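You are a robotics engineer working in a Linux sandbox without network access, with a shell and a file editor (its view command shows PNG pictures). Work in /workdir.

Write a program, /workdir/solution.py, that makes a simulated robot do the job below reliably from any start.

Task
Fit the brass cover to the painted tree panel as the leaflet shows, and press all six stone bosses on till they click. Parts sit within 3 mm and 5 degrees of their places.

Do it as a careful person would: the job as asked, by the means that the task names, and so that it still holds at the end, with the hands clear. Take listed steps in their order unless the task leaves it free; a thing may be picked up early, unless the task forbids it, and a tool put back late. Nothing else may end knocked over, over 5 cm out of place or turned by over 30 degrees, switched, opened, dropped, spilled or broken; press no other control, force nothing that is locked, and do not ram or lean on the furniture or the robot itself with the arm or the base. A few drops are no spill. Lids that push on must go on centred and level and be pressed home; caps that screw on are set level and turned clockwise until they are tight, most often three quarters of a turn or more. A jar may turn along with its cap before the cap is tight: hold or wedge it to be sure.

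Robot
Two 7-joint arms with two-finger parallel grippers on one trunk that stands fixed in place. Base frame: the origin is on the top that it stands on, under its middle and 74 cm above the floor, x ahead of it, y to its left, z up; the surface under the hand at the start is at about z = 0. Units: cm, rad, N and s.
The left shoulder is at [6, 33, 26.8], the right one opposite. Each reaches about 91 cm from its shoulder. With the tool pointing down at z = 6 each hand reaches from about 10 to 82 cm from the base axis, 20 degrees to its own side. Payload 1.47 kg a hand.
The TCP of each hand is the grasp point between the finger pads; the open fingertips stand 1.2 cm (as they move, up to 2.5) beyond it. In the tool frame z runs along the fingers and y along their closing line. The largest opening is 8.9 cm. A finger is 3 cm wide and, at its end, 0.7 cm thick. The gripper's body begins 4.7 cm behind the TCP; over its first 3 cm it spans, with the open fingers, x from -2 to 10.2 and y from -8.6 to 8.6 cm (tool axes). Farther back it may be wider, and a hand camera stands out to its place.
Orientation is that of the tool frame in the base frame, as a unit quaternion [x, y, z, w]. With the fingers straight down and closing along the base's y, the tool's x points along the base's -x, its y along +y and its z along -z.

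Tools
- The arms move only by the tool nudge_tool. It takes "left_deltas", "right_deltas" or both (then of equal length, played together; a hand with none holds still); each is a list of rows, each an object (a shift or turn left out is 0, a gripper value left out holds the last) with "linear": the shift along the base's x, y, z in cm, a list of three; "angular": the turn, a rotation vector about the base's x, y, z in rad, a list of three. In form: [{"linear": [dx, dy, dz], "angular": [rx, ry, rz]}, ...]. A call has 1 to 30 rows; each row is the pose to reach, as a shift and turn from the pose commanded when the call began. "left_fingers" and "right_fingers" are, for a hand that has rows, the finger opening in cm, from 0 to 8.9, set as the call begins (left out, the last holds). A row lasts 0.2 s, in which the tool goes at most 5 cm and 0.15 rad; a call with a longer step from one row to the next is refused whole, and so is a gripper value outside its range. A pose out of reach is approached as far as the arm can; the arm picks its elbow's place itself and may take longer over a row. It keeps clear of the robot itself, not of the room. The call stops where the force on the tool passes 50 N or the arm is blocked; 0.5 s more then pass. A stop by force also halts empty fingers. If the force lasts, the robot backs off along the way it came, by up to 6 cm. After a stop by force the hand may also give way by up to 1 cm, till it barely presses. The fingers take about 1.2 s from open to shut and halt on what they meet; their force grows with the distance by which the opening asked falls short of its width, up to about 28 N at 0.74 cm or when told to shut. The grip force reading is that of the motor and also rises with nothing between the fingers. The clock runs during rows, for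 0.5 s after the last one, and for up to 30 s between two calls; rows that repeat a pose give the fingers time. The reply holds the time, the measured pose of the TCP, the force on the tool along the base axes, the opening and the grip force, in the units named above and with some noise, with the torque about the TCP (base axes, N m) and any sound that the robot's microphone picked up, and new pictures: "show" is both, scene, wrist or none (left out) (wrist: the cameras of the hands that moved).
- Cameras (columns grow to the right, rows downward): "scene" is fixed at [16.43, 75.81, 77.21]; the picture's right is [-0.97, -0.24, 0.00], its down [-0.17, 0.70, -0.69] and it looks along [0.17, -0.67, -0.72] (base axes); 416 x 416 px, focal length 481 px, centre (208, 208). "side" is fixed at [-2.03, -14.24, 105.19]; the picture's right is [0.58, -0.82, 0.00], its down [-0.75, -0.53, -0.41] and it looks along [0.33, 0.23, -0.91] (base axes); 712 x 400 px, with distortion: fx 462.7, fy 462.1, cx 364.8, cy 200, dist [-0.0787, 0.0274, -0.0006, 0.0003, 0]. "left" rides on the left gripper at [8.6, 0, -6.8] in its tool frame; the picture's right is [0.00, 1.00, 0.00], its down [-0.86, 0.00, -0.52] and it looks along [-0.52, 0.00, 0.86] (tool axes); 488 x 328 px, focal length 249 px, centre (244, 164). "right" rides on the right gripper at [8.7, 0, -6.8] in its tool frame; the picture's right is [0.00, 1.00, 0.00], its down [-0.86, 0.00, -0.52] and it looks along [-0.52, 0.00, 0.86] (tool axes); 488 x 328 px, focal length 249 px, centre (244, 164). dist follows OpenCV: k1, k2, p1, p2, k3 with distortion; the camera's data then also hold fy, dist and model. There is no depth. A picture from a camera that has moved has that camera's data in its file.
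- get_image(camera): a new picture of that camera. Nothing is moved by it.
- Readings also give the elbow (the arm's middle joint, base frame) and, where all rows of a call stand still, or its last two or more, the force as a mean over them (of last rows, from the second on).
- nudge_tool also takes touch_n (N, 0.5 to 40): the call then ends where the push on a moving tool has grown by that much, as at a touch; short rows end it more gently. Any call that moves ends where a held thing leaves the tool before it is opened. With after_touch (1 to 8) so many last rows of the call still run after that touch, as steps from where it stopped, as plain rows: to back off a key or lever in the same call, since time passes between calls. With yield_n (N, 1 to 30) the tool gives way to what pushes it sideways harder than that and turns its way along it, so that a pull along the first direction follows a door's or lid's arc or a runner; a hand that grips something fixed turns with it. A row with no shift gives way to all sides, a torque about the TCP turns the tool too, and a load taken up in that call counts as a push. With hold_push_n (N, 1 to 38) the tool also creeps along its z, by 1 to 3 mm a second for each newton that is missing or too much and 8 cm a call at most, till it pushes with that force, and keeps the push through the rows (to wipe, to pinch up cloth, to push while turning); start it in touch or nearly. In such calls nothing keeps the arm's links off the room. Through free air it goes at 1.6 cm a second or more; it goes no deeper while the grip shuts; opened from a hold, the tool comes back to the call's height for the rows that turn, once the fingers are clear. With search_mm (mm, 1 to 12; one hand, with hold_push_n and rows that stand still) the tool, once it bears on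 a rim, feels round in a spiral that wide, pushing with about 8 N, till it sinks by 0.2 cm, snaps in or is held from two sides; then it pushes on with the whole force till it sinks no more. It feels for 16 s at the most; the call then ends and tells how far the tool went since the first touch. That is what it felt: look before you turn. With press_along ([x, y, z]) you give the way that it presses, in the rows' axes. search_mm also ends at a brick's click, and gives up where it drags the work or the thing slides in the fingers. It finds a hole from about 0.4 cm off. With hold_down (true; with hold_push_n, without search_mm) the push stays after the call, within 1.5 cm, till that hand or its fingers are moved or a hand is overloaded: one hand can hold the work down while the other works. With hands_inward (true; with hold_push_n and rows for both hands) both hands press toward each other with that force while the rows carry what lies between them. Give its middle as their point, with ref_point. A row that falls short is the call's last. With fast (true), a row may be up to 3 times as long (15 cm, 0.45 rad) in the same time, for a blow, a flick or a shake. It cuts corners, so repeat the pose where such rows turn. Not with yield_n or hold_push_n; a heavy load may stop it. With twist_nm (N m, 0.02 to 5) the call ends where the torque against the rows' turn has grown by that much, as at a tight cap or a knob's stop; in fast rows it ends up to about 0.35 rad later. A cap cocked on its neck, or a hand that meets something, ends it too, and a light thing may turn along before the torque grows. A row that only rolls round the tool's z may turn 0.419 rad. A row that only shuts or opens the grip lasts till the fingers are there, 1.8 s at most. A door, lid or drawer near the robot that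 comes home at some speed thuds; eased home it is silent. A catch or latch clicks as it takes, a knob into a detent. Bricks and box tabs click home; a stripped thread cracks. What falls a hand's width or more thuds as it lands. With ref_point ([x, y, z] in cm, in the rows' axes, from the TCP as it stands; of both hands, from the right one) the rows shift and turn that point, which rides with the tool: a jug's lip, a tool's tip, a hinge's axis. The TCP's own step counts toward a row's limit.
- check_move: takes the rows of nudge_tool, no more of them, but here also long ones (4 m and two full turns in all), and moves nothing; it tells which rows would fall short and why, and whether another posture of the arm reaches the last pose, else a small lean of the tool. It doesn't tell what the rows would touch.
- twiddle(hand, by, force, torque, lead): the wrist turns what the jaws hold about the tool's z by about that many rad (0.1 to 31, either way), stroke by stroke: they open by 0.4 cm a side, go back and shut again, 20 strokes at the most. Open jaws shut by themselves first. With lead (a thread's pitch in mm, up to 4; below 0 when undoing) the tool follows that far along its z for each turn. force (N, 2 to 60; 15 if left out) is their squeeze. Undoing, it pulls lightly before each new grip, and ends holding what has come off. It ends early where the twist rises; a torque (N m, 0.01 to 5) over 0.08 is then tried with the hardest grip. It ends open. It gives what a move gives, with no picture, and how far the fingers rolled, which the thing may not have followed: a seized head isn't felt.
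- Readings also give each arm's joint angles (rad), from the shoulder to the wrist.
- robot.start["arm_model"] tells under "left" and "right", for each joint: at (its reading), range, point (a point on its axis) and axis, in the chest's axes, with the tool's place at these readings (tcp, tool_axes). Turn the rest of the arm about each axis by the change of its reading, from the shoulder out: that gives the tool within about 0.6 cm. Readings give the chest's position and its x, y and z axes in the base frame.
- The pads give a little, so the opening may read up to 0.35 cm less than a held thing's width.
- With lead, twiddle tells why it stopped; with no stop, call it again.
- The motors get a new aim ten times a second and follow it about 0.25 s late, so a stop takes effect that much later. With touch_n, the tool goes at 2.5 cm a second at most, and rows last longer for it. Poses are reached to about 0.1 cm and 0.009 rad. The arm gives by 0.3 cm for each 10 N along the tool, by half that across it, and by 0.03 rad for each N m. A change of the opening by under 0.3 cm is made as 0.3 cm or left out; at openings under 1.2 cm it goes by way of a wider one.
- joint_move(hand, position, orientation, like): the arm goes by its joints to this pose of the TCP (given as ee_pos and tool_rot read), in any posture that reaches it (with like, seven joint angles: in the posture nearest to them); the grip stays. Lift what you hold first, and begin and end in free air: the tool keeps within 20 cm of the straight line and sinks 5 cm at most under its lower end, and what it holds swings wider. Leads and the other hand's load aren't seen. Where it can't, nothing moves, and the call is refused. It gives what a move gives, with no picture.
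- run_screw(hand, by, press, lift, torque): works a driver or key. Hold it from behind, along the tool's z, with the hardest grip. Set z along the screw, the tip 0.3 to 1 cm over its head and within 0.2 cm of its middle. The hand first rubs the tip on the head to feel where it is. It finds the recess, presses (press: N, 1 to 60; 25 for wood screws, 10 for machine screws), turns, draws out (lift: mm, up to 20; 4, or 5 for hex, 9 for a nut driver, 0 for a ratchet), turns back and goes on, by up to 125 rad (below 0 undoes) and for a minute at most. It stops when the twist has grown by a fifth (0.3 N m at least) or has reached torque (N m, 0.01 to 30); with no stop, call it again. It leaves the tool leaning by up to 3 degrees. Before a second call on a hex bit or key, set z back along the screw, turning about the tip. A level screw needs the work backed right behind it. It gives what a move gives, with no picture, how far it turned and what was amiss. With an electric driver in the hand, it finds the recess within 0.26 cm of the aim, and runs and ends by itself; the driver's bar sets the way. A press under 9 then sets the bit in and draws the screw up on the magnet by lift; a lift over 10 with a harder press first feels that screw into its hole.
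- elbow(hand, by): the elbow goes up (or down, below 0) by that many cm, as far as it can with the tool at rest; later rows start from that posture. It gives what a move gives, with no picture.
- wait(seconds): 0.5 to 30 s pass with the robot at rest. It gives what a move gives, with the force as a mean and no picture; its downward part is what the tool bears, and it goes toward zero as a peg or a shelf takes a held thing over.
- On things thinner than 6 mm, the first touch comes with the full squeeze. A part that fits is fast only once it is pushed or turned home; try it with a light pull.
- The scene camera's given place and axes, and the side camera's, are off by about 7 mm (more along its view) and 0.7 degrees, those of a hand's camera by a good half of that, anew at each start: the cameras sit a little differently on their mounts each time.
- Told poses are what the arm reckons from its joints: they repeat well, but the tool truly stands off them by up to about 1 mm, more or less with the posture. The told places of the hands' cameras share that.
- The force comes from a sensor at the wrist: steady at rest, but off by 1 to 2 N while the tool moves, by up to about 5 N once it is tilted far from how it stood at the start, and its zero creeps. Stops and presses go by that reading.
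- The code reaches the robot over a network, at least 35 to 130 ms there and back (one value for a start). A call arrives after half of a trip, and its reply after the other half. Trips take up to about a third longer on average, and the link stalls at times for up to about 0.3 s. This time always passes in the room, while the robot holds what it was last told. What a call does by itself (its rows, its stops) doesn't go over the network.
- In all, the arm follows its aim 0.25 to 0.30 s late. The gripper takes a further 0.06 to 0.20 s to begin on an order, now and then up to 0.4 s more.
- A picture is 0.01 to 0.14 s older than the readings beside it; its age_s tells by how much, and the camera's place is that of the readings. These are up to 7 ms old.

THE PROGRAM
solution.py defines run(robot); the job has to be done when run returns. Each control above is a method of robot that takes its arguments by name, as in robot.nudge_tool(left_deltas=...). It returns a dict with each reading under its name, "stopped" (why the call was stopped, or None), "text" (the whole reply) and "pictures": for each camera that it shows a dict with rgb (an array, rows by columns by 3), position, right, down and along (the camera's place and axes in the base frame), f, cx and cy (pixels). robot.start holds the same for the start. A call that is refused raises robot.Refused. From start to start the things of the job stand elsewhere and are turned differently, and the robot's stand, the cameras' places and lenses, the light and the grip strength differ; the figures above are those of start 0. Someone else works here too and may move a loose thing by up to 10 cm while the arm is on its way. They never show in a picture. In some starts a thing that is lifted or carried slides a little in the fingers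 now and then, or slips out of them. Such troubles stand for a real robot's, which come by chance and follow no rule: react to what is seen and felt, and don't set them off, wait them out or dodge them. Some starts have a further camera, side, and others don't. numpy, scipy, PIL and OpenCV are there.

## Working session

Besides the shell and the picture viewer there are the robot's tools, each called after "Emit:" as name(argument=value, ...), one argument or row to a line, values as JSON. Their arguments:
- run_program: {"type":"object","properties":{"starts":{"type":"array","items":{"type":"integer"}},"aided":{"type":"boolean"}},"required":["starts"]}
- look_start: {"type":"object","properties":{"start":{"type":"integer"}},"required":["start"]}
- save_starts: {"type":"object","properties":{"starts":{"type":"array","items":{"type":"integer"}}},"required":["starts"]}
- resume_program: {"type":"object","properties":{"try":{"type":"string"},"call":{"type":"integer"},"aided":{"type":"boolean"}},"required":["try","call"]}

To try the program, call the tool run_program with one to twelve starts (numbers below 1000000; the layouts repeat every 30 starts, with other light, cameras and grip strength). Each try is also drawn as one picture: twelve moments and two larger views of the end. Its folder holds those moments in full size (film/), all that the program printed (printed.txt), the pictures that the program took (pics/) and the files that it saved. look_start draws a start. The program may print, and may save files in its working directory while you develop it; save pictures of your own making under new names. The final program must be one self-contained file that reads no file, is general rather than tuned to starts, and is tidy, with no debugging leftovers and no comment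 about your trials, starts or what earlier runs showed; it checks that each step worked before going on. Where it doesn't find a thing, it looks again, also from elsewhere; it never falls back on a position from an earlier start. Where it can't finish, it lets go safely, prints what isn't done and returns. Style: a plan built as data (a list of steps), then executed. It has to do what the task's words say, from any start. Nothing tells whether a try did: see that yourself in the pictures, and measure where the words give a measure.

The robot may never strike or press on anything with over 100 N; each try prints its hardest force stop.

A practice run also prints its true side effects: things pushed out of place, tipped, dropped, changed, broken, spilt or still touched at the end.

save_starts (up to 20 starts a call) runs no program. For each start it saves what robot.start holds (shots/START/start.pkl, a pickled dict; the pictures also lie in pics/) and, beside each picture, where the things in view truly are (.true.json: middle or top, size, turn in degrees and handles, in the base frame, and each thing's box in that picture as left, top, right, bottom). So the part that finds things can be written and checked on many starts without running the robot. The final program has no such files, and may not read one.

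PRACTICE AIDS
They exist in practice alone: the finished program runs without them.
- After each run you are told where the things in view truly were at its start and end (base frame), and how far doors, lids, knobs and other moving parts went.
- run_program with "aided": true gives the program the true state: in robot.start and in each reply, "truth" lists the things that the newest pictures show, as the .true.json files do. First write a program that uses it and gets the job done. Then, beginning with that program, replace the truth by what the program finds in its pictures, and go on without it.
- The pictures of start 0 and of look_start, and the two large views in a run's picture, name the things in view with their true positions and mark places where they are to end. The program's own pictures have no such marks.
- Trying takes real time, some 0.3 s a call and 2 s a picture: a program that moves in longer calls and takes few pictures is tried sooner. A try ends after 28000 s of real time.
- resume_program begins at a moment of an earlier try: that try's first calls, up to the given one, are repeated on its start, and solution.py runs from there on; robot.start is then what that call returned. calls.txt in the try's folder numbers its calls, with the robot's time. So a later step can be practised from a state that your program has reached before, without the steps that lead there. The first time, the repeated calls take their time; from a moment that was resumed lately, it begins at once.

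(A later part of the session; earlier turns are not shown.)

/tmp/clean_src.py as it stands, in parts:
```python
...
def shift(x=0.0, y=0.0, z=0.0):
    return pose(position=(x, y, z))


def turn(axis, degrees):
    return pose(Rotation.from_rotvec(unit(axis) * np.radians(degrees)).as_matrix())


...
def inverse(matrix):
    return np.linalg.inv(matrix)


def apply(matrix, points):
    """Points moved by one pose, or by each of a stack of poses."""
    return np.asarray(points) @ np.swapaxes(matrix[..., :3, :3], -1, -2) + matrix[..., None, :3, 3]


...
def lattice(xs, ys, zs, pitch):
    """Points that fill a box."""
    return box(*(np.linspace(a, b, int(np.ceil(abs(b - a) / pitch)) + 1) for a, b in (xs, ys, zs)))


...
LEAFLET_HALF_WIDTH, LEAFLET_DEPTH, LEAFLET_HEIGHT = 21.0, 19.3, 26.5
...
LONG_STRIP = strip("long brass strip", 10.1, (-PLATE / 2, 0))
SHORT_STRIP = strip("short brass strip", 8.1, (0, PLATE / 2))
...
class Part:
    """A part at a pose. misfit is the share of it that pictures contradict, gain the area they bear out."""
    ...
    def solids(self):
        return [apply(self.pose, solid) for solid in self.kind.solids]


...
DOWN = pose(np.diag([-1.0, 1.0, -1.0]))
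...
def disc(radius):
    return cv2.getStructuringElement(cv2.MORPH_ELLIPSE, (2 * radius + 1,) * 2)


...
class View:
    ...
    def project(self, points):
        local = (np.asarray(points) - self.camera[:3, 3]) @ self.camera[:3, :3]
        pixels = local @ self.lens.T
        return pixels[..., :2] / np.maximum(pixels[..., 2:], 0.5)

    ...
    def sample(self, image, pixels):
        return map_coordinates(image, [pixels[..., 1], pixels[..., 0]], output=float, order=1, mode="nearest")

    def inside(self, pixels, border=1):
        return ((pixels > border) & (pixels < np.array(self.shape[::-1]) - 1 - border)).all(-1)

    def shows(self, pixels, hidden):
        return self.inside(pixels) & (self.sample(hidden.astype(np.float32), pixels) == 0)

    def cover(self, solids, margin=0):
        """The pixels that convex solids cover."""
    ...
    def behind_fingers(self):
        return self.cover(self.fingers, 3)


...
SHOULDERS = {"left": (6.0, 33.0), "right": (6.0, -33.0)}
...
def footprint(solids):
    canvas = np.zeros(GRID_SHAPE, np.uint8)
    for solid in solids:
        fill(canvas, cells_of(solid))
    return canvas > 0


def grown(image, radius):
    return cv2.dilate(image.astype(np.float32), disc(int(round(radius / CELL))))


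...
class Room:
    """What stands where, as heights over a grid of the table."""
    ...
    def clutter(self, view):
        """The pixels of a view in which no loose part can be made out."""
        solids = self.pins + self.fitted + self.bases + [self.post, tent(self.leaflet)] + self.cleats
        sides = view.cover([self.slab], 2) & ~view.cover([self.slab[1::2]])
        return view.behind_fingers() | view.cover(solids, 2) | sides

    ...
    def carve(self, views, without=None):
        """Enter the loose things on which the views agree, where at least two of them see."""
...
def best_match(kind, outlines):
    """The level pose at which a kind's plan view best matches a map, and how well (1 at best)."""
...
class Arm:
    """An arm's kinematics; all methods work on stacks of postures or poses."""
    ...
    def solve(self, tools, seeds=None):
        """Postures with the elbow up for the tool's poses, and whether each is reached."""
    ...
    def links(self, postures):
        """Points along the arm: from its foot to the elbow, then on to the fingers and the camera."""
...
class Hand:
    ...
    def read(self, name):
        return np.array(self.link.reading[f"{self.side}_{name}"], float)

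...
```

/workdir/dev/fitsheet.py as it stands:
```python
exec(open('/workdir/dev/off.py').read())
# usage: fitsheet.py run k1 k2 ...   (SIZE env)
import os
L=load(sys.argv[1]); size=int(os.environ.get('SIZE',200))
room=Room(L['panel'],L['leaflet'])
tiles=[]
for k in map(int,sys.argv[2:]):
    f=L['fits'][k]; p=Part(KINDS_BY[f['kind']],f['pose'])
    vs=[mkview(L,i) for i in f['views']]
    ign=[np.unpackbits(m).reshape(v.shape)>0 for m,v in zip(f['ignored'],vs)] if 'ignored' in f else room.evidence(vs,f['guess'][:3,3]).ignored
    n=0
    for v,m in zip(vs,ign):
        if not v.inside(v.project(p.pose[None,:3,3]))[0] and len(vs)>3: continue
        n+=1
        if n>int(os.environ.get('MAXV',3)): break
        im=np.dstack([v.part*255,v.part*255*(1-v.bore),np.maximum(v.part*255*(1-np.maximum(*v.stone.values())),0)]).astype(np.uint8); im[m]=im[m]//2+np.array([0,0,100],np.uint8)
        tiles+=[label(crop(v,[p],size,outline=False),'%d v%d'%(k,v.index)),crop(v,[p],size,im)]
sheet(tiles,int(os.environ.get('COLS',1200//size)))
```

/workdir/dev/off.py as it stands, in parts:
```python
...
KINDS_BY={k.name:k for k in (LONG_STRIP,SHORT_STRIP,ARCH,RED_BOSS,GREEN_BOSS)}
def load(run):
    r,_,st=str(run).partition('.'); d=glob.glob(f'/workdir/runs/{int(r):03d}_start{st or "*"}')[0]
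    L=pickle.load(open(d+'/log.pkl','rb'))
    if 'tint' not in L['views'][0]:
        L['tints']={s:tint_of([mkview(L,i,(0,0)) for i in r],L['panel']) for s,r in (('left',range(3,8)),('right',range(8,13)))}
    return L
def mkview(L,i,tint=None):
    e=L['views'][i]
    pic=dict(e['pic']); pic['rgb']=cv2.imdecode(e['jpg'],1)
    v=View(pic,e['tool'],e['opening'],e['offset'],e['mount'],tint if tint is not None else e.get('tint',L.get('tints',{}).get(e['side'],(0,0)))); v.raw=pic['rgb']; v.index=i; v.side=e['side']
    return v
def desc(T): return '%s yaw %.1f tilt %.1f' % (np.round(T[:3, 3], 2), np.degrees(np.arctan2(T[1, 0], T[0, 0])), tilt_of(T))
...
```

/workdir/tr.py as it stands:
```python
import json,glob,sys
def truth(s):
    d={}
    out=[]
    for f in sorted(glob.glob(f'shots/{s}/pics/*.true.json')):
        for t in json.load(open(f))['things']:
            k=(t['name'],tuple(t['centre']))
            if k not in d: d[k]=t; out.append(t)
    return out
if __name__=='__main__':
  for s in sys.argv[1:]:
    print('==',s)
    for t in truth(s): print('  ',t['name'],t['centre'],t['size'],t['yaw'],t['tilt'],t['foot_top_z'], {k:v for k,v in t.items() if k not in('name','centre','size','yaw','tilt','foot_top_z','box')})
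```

```bash
cd /workdir && grep -E "STEP|REC|PICK|SETBACK|JUDGE" runs/010_start2/printed.txt | cut -c1-190 | sed -n '1,3p;12,40p'
```

```text
 REC#0 long brass strip [13, 14, 15, 16, 17, 18, 19, 20] [37.86  6.98  1.8 ] yaw 0.1 tilt 0.0 misfit 0.043 gain 0.65 [(0.977), (0.927), (0.736), (0.743), (0.8), (0.8), (0.658), (0.647), 'pat
 REC#1 short brass strip [13, 14, 15, 16, 17, 18, 19, 20] [ 38.09 -40.16   1.8 ] yaw 98.3 tilt 0.0 misfit 0.015 gain 0.52 [(0.776), (0.761), (0.605), (0.604), (1.0), (0.973), (0.64), (0.642)
 REC#2 short brass strip [13, 14, 15, 16, 17, 18, 19, 20] [ 46.7  -38.91   1.8 ] yaw 98.0 tilt 0.0 misfit 0.016 gain 0.62 [(0.767), (0.769), (0.678), (0.682), (0.994), (0.967), (0.741), (0.7
 REC#10 long brass strip [21, 22] [37.93  6.97  1.8 ] yaw 0.1 tilt 0.0 misfit 0.015 gain 1.18 [(1.006), (0.971), (0.703), (0.724), (0.857), (0.852), (0.637), (0.62), 'pattern 0.037'] 0.5s
PICK left long brass strip tool [39.73  6.98  4.03] yaw 0.1 tilt 180.0 held [-1.8  -0.    2.23] yaw 0.0 tilt 180.0 open 4.2 cost 0.4
 JUDGE#11 long brass strip [23] misfit 0.012 gain 0.99
SETBACK the long brass strip slipped out of the fingers
 REC#12 long brass strip [25, 26, 27, 28, 29, 30, 31, 32] [38.02  7.07  1.8 ] yaw -0.0 tilt 0.0 misfit 0.025 gain 0.85 [(0.992), (0.956), (0.772), (0.777), (0.828), (0.822), (0.68), (0.672),
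 REC#13 short brass strip [25, 26, 27, 28, 29, 30, 31, 32] [ 38.09 -40.17   1.8 ] yaw 98.1 tilt 0.0 misfit 0.015 gain 0.64 [(0.793), (0.781), (0.645), (0.637), (1.0), (0.967), (0.706), (0.70
 REC#14 short brass strip [25, 26, 27, 28, 29, 30, 31, 32] [ 46.68 -38.95   1.8 ] yaw 97.7 tilt 0.0 misfit 0.033 gain 0.60 [(0.849), (0.871), (0.699), (0.695), (0.997), (0.966), (0.74), (0.7
 REC#15 long brass strip [25, 26, 27, 28, 29, 30, 31, 32] [19.79 19.86  1.45] yaw 81.9 tilt 19.7 misfit 0.029 gain 0.55 [(0.978), (0.959), (0.942), (0.94), (0.886), (0.878), (0.862), (0.859)
 REC#16 brass arch [25, 26, 27, 28, 29, 30, 31, 32] [ 21.56 -14.7    2.04] yaw 157.6 tilt 20.0 misfit 0.067 gain 0.42 [(1.0)] 0.9s
 REC#17 red stone boss [25, 26, 27, 28, 29, 30, 31, 32] [33.58  1.07  1.85] yaw 0.0 tilt 0.0 misfit 0.133 gain 0.69 [(0.983), (0.628)] 2.4s
 REC#18 red stone boss [25, 26, 27, 28, 29, 30, 31, 32] [52.1  25.93  0.65] yaw 0.0 tilt 0.0 misfit 0.129 gain 0.69 [(0.945), (0.555)] 2.6s
 REC#19 green stone boss [25, 26, 27, 28, 29, 30, 31, 32] [40.19 26.76  1.85] yaw 0.0 tilt 0.0 misfit 0.143 gain 0.51 [(0.012), (0.991)] 3.2s
 REC#20 green stone boss [25, 26, 27, 28, 29, 30, 31, 32] [43.46 22.55  1.85] yaw 0.0 tilt 0.0 misfit 0.160 gain 0.43 [(-0.007), (0.971)] 1.8s
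 REC#21 green stone boss [25, 26, 27, 28, 29, 30, 31, 32] [26.49 27.7   1.85] yaw -86.4 tilt 109.7 misfit 0.049 gain 0.59 [(0.852), (0.75)] 2.7s
 REC#22 red stone boss [25, 26, 27, 28, 29, 30, 31, 32] [21.62 -1.75  1.85] yaw 0.0 tilt 0.0 misfit 0.125 gain 1.35 [(0.976), (0.617)] 4.1s
 REC#23 long brass strip [33, 34] [38.06  7.02  1.8 ] yaw -0.0 tilt 0.0 misfit 0.026 gain 1.17 [(1.006), (0.973), (0.706), (0.728), (0.862), (0.856), (0.64), (0.622), 'pattern 0.037'] 0.6s
PICK left long brass strip tool [39.86  7.02  4.03] yaw -0.0 tilt 180.0 held [-1.8   0.    2.23] yaw 0.0 tilt 180.0 open 4.2 cost 0.4
 JUDGE#24 long brass strip [35] misfit 0.016 gain 0.99
STEP left long strip t155
 REC#27 long brass strip [40, 41] [19.47 19.93  0.6 ] yaw 83.0 tilt 0.0 misfit 0.069 gain 1.09 [(0.965), (0.964), (0.897), (0.872), (0.829), (0.815), (0.767), (0.605), 'pattern 0.093'] 10.1s
SETBACK the long brass strip cannot be grasped where it lies
 REC#28 short brass strip [42, 43, 44, 45, 46, 47, 48, 49] [ 46.72 -39.02   1.8 ] yaw 97.8 tilt 0.0 misfit 0.028 gain 0.63 [(0.855), (0.875), (0.698), (0.693), (0.998), (0.965), (0.741), (0.
 REC#29 short brass strip [42, 43, 44, 45, 46, 47, 48, 49] [ 38.1  -40.24   1.8 ] yaw 98.1 tilt 0.0 misfit 0.016 gain 0.64 [(0.795), (0.781), (0.644), (0.641), (0.999), (0.961), (0.708), (0.
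 REC#30 brass arch [42, 43, 44, 45, 46, 47, 48, 49] [ 21.57 -14.69   2.04] yaw 157.6 tilt 20.0 misfit 0.086 gain 0.52 [(0.987)] 2.4s
 REC#31 red stone boss [42, 43, 44, 45, 46, 47, 48, 49] [52.08 25.78  0.88] yaw 45.2 tilt 21.8 misfit 0.080 gain 0.73 [(0.893), (0.524)] 0.8s
 REC#32 green stone boss [42, 43, 44, 45, 46, 47, 48, 49] [40.2  26.77  1.85] yaw 0.0 tilt 0.0 misfit 0.161 gain 0.51 [(0.004), (0.971)] 0.8s
 REC#33 red stone boss [42, 43, 44, 45, 46, 47, 48, 49] [33.59  1.09  1.85] yaw 0.0 tilt 0.0 misfit 0.141 gain 0.60 [(0.985), (0.65)] 1.4s
 REC#34 green stone boss [42, 43, 44, 45, 46, 47, 48, 49] [43.5  22.59  1.85] yaw 0.0 tilt 0.0 misfit 0.194 gain 0.40 [(-0.046), (0.95)] 0.7s
 REC#35 green stone boss [42, 43, 44, 45, 46, 47, 48, 49] [26.52 27.66  2.01] yaw -33.8 tilt 101.6 misfit 0.056 gain 0.57 [(0.899), (0.743)] 1.7s
```

```bash
cd /workdir && cat > /tmp/a.py <<'E'
exec(open('/workdir/dev/off.py').read())
L=load('10.2')
room=Room(L['panel'],L['leaflet'])
vs=[mkview(L,i) for i in range(13,21)]
room.carve(vs)
o=room.outlines[140:560,60:300].T[::-1,::-1]
a=np.dstack([o*255]*3).astype(np.uint8)
a=cv2.resize(a,(840,480),interpolation=cv2.INTER_NEAREST)
v=mkview(L,5)
b=np.hstack([v.raw,np.dstack([v.part*255,v.stone['red']*255,v.stone['green']*255]).astype(np.uint8)])
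b=cv2.resize(b,(840,282))
cv2.imwrite('v.png',np.vstack([a,b])[...,::-1])
for k in (LONG_STRIP,SHORT_STRIP):
    left=room.outlines.astype(np.float32)
    for i in range(5):
        s,m=best_match(k,left); print(k.name,round(s,2),desc(m)); left=left*(grown(footprint(Part(k,m).solids()),0.75)==0)
E
python3 /tmp/a.py
```

```text
long brass strip 0.93 [38.    6.75  0.  ] yaw 0.0 tilt 0.0
long brass strip 0.84 [ 38.   -39.75   0.  ] yaw 96.0 tilt 0.0
long brass strip 0.84 [ 46.75 -40.25   0.  ] yaw 99.0 tilt 0.0
long brass strip 0.62 [19.75 20.    0.  ] yaw 81.0 tilt 0.0
long brass strip 0.3 [20.25 -9.75  0.  ] yaw 81.0 tilt 0.0
short brass strip 0.99 [ 46.5 -39.    0. ] yaw 99.0 tilt 0.0
short brass strip 0.99 [ 38.   -40.25   0.  ] yaw 99.0 tilt 0.0
short brass strip 0.82 [36.    6.75  0.  ] yaw 0.0 tilt 0.0
short brass strip 0.5 [19.75 21.5   0.  ] yaw 81.0 tilt 0.0
short brass strip 0.34 [27.5  -0.25  0.  ] yaw 12.0 tilt 0.0
```

View /workdir/v.png

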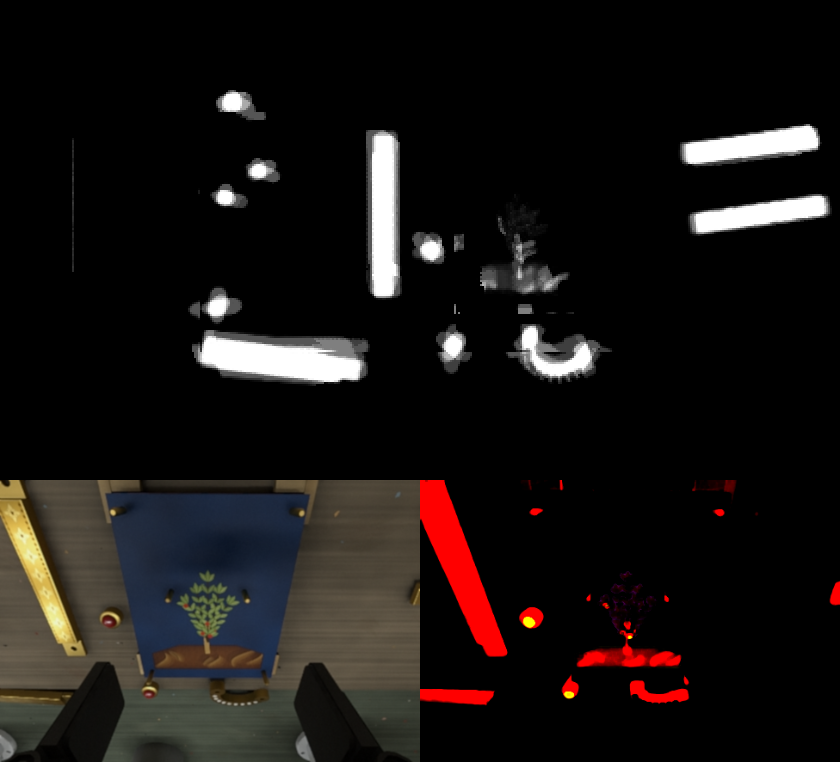

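```bash
cd /workdir && cat > /tmp/a.py <<'E'
exec(open('/workdir/dev/off.py').read())
for s in (0,1,2,11,12,13,14,15,16,20,22,23):
    L=load(f'10.{s}')
    room=Room(L['panel'],L['leaflet'])
    pts=apply(L['panel'],lattice((-7.4,4),(-5.6,5.6),(3.6,3.6),0.1))
    A=[];B=[];P=[]
    for i in range(3,13):
        v=mkview(L,i); px=v.project(pts); ok=v.shows(px,room.clutter(v))&(v.sample(v.part,px)>0.5)
        A.append(np.c_[v.sample(v.warm,px),v.sample(v.yellow,px),v.sample(v.rgb[...,0],px)][ok]); P.append(apply(inverse(L['panel']),pts[ok]))
    for f in L['fits']:
        if f['how']=='rec' and len(f['views'])<4 and f['misfit']<0.1:
            p=Part(KINDS_BY[f['kind']],f['pose'])
            for i in f['views']:
                v=mkview(L,i); m=cv2.erode(v.cover(p.solids()).astype(np.uint8),disc(1))>0
                m&=(np.maximum(*v.stone.values())<0.2)&~room.clutter(v)&(v.rgb[...,0]<210)
                B.append(np.c_[v.warm[m],v.yellow[m]])
    A=np.vstack(A);B=np.vstack(B);P=np.vstack(P)
    print(s,'paint y-w',np.percentile(A[:,1]-A[:,0],[50,90,99]),'red',np.percentile(A[:,2],[50,99]),'brass y-w',np.percentile(B[:,1]-B[:,0],[5,25,50]),'ext',np.percentile(P[:,0],[1,99]),np.percentile(P[:,1],[1,99]))
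E
python3 /tmp/a.py
```

```text
0 paint y-w [0.11 0.35 0.69] red [105.78 161.49] brass y-w [0.22 0.39 0.47] ext [-7.4  2.5] [-4.7  4.8]
1 paint y-w [0.11 0.24 0.53] red [111.75 170.86] brass y-w [0.16 0.36 0.44] ext [-7.4  0.5] [-4.4  5. ]
2 paint y-w [0.11 0.29 0.69] red [101.53 167.7 ] brass y-w [0.26 0.4  0.47] ext [-7.4  2. ] [-4.6  5. ]
11 paint y-w [0.18 0.64 0.76] red [112.94 186.28] brass y-w [0.19 0.37 0.45] ext [-7.4  2.9] [-4.6  4.6]
12 paint y-w [0.13 0.37 0.64] red [103.39 171.97] brass y-w [0.32 0.43 0.56] ext [-7.4  0.3] [-4.9  4.9]
13 paint y-w [0.14 0.39 0.63] red [121.61 181.45] brass y-w [0.14 0.37 0.45] ext [-7.4  0.4] [-5.  5.]
14 paint y-w [0.13 0.46 0.64] red [127.57 190.6 ] brass y-w [0.23 0.38 0.47] ext [-7.4  0.6] [-5.   5.2]
15 paint y-w [0.12 0.36 0.61] red [135.44 200.92] brass y-w [0.24 0.4  0.49] ext [-7.4  0.8] [-4.9  5. ]
16 paint y-w [0.13 0.29 0.56] red [127.33 200.3 ] brass y-w [0.17 0.37 0.44] ext [-7.4  0.7] [-4.78  4.9 ]
20 paint y-w [0.14 0.38 0.61] red [123.13 188.88] brass y-w [0.21 0.39 0.47] ext [-7.4  0.4] [-4.9  4.9]
22 paint y-w [0.12 0.28 0.56] red [126.12 197.53] brass y-w [0.27 0.43 0.52] ext [-7.4  1. ] [-5.   4.7]
23 paint y-w [0.11 0.23 0.49] red [104.39 159.83] brass y-w [0.17 0.37 0.44] ext [-7.4  0.3] [-5.  5.]
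```

```bash
cd /workdir && grep -B4 -m3 "joint_move was refused" runs/010_start0/printed.txt | cut -c1-170 | head -8; cat > /tmp/a.py <<'E'
exec(open('/workdir/dev/off.py').read())
import re
for s in (0,1,2,11,12,13,14,15,16,20,22,23):
    L=load(f'10.{s}')
    vs=[mkview(L,i) for i in range(0,13)]
    for v,e in zip(vs,L['views']):
        v.camera=v.told@L['views'][20]['mount'] if e['side']==L['views'][20]['side'] else v.told@L['views'][13]['mount']
        if e['side']=='right': v.camera=[x for x in L['views'][13:] if x['side']=='right'][0]['offset']@v.camera
    panel=L['panel']
    out=[]
    for gap in (1.2,0.6):
        ups, acrosses = np.linspace(0.01, 0.35, 8), np.linspace(-1, 1, 29) * (LEAFLET_HALF_WIDTH - 0.3)
        face = np.array([(up * LEAFLET_DEPTH / 2, y, up * LEAFLET_HEIGHT) for up in ups for y in acrosses])
        surround = np.vstack([face[:29] - (gap, 0, 0.3), face[::29] - gap * Y, face[28::29] + gap * Y])
        border = np.vstack([face[:29], face[::29], face[28::29]])
        xs,ys=np.arange(12, 26, 0.2),np.arange(-8, 4, 0.2)
        options = np.array([panel @ shift(x, y) for x in xs for y in ys])
        scores = np.zeros(len(options))
        for view in vs[2:]:
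            paper = np.where(view.behind_fingers(), 0, view.paper)
            inner, outer = (view.project(apply(options, points)) for points in (border, surround))
            step = view.sample(paper, inner) - view.sample(paper, outer)
            scores += (step * (view.inside(inner) & view.inside(outer))).sum(1)
        best=options[scores>0.93*scores.max()].mean(0)
        out.append((best[:2,3]-panel[:2,3],round(scores.max())))
    print(s,L['leaflet'][:2,3]-panel[:2,3],out)
E
python3 /tmp/a.py; python3 tr.py 0 2| grep -i leaf
```

```text
   .309 t472 joint r  -> [17.43, 34.15, 13.48] F[0.1, 1.0, -0.4] w8.88 
 REC#66 red stone boss [101, 102, 103] [19.97 32.78  1.19] yaw -136.9 tilt 41.7 misfit 0.029 gain 1.32 [(0.706), (0.459)] 0.7s
 FREE ('[31.91 13.85  4.65] yaw 60.0 tilt 160.0', '[32.   14.    2.21] yaw -66.7 tilt 20.7') 6.5
PICK right red stone boss tool [18.91 32.63  3.39] yaw -12.9 tilt 170.1 held [1.   0.   2.23] yaw 121.1 tilt 139.3 open 4.1 cost 4.9
SETBACK joint_move was refused: it found no way there; nothing moved
bottom left red boss: joint_move was refused: it found no way there; nothing moved
--
   .396 t598 joint r  -> [17.53, 34.17, 13.51] F[0.0, 1.1, -0.7] w8.88 
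0 [16.66 -0.41] [(array([16.4 , -0.03]), 153), (array([16.6 , -0.13]), 118)]
1 [16.41 -0.3 ] [(array([16.54, -0.02]), 189), (array([16.47,  0.02]), 169)]
2 [17.16 -5.22] [(array([17.05, -5.16]), 185), (array([16.87, -5.14]), 177)]
11 [16.93  0.36] [(array([16.76, -0.05]), 178), (array([16.6 ,  0.18]), 171)]
12 [16.43 -0.06] [(array([16.6 , -0.09]), 89), (array([16.6 ,  0.11]), 85)]
13 [16.94 -0.02] [(array([16.6 , -0.04]), 126), (array([16.6 , -0.04]), 122)]
14 [16.91  0.08] [(array([16.6 , -0.16]), 98), (array([16.6 ,  0.14]), 95)]
15 [16.7  -5.13] [(array([16.74, -5.19]), 168), (array([16.69, -5.22]), 149)]
16 [16.7  -0.01] [(array([16.64,  0.06]), 188), (array([16.47,  0.05]), 174)]
20 [16.76 -0.36] [(array([16.64,  0.17]), 170), (array([16.6 ,  0.07]), 164)]
22 [17.07  0.47] [(array([16.6 ,  0.04]), 176), (array([16.49, -0.01]), 157)]
23 [16.49 -0.01] [(array([16.34,  0.07]), 148), (array([16.42,  0.1 ]), 93)]
   brass cover leaflet [61.9, 0.0, 13.3] [42.0, 19.3, 26.5] -90.0 0 [0.0, 26.5] {}
   brass cover leaflet [62.2, -15.1, 13.3] [42.0, 19.3, 26.5] -90.0 0 [0.0, 26.5] {}
```

```bash
cd /workdir && cat > /tmp/a.py <<'E'
exec(open('/workdir/dev/off.py').read())
st=pickle.load(open('shots/0/start.pkl','rb'))
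R,Lf=Arm(st,'right'),Arm(st,'left')
park=shift(*SHOULDERS['left'], 42) @ turn(Z, 20) @ shift(31) @ turn(Z, 180) @ DOWN
qp=Lf.solve(park[None])[0]
print(qp); O=Lf.links(qp)[0]; print(O)
for p in (10,-10):
  for dz in (0,6.8):
    T=shift(18.91,32.63,3.39+dz)@turn(Z,180-12.9)@DOWN@turn(Y,p)
    q,ok=R.solve(T[None]); l=R.links(q)[0]
    d=np.linalg.norm(l[:,None]-O,axis=-1); i,j=np.unravel_index(d.argmin(),d.shape)
    print(p,dz,T[:3,2],q[0],ok,d.min(),i,j,l[i],O[j])
E
python3 /tmp/a.py
```

```text
[[-0.35 -0.51  0.    1.96  0.    1.69  0.  ]]
[[ 6.   33.01  8.04]
 [ 6.   33.01 14.23]
 [ 6.   33.01 20.41]
 [ 6.   33.01 26.79]
 [ 2.99 31.92 36.08]
 [-0.01 30.83 45.36]
 [-3.11 29.7  54.93]
 [ 7.15 33.44 58.81]
 [17.41 37.17 62.68]
 [27.99 41.01 66.68]
 [30.35 41.86 66.45]
 [32.7  42.72 66.22]
 [35.13 43.6  66.  ]
 [35.13 43.6  59.  ]
 [35.13 43.6  52.  ]
 [40.77 45.65 50.  ]
 [35.13 43.6  46.  ]]
10 0 [ 0.17 -0.04 -0.98] [ 1.47  0.93 -0.07  1.22 -0.14  1.01  1.73] [ True] 8.870900342280306 12 3 [14.85 33.56 27.03] [ 6.   33.01 26.79]
10 6.8 [ 0.17 -0.04 -0.98] [ 1.47  0.84 -0.06  1.18 -0.14  1.14  1.71] [ True] 10.040498922944334 13 3 [16.03 33.29 26.93] [ 6.   33.01 26.79]
-10 0 [-0.17  0.04 -0.98] [1.28 0.92 0.07 1.24 0.14 0.99 1.47] [ True] 13.619288911797883 16 0 [19.59 32.47  7.33] [ 6.   33.01  8.04]
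-10 6.8 [-0.17  0.04 -0.98] [1.28 0.83 0.06 1.2  0.15 1.12 1.49] [ True] 13.601226390126659 16 1 [19.59 32.47 14.13] [ 6.   33.01 14.23]
```

```bash
cd /workdir && grep -B5 -m1 "no longer" runs/010_start1/printed.txt | cut -c1-210; grep -h JUDGE runs/010_*/printed.txt | awk '{print $(NF-2), $NF, $2,$3}' | sort -rn | head -24 | tr '\n' ';'
```

```text
   .251 t380 joint l  -> [35.18, 43.56, 41.96] F[-0.1, 0.2, -0.5] w8.84 
   .252 t381 joint r  -> [33.55, -43.53, 42.01] F[0.0, -0.2, -0.5] w3.20 
   .253 t384 joint r  -> [28.71, 33.32, 12.82] F[-0.1, 0.1, -0.6] w3.20 
   .254 t385 joint r  -> [28.38, 33.32, 10.31] F[0.2, -0.1, -0.6] w3.20 
 JUDGE#45 red stone boss [82] misfit 0.384 gain 0.98
SETBACK the red stone boss is no longer where it was
0.960 -0.98 short brass;0.489 0.84 red stone;0.445 0.89 red stone;0.440 0.90 red stone;0.403 0.94 red stone;0.384 0.98 red stone;0.355 0.99 red stone;0.213 0.80 red stone;0.194 1.46 green stone;0.120 1.42 red stone;0.120 1.40 red stone;0.109 1.19 green stone;0.094 1.37 red stone;0.094 1.30 red stone;0.088 1.18 green stone;0.087 1.22 red stone;0.086 1.19 green stone;0.086 1.00 green stone;0.085 1.24 green stone;0.082 0.78 red stone;0.080 0.64 long brass;0.078 1.46 red stone;0.075 1.30 red stone;0.073 1.24 green stone;
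```

```bash
cd /workdir && SIZE=200 COLS=6 python3 dev/fitsheet.py 10.1 44 45 && python3 - <<'E'
exec(open('/workdir/dev/off.py').read())
L=load('10.1'); v=mkview(L,82); a=cv2.imread('v.png')
im=v.raw.copy(); m=v.behind_fingers(); im[m]=im[m]//2+np.array([0,0,100],np.uint8)
b=np.hstack([v.raw,im])[...,::-1]; b=np.pad(b,((0,0),(0,a.shape[1]-b.shape[1]),(0,0)))
cv2.imwrite('v.png',np.vstack([a,b]))
E
```

```text
(no output)
```

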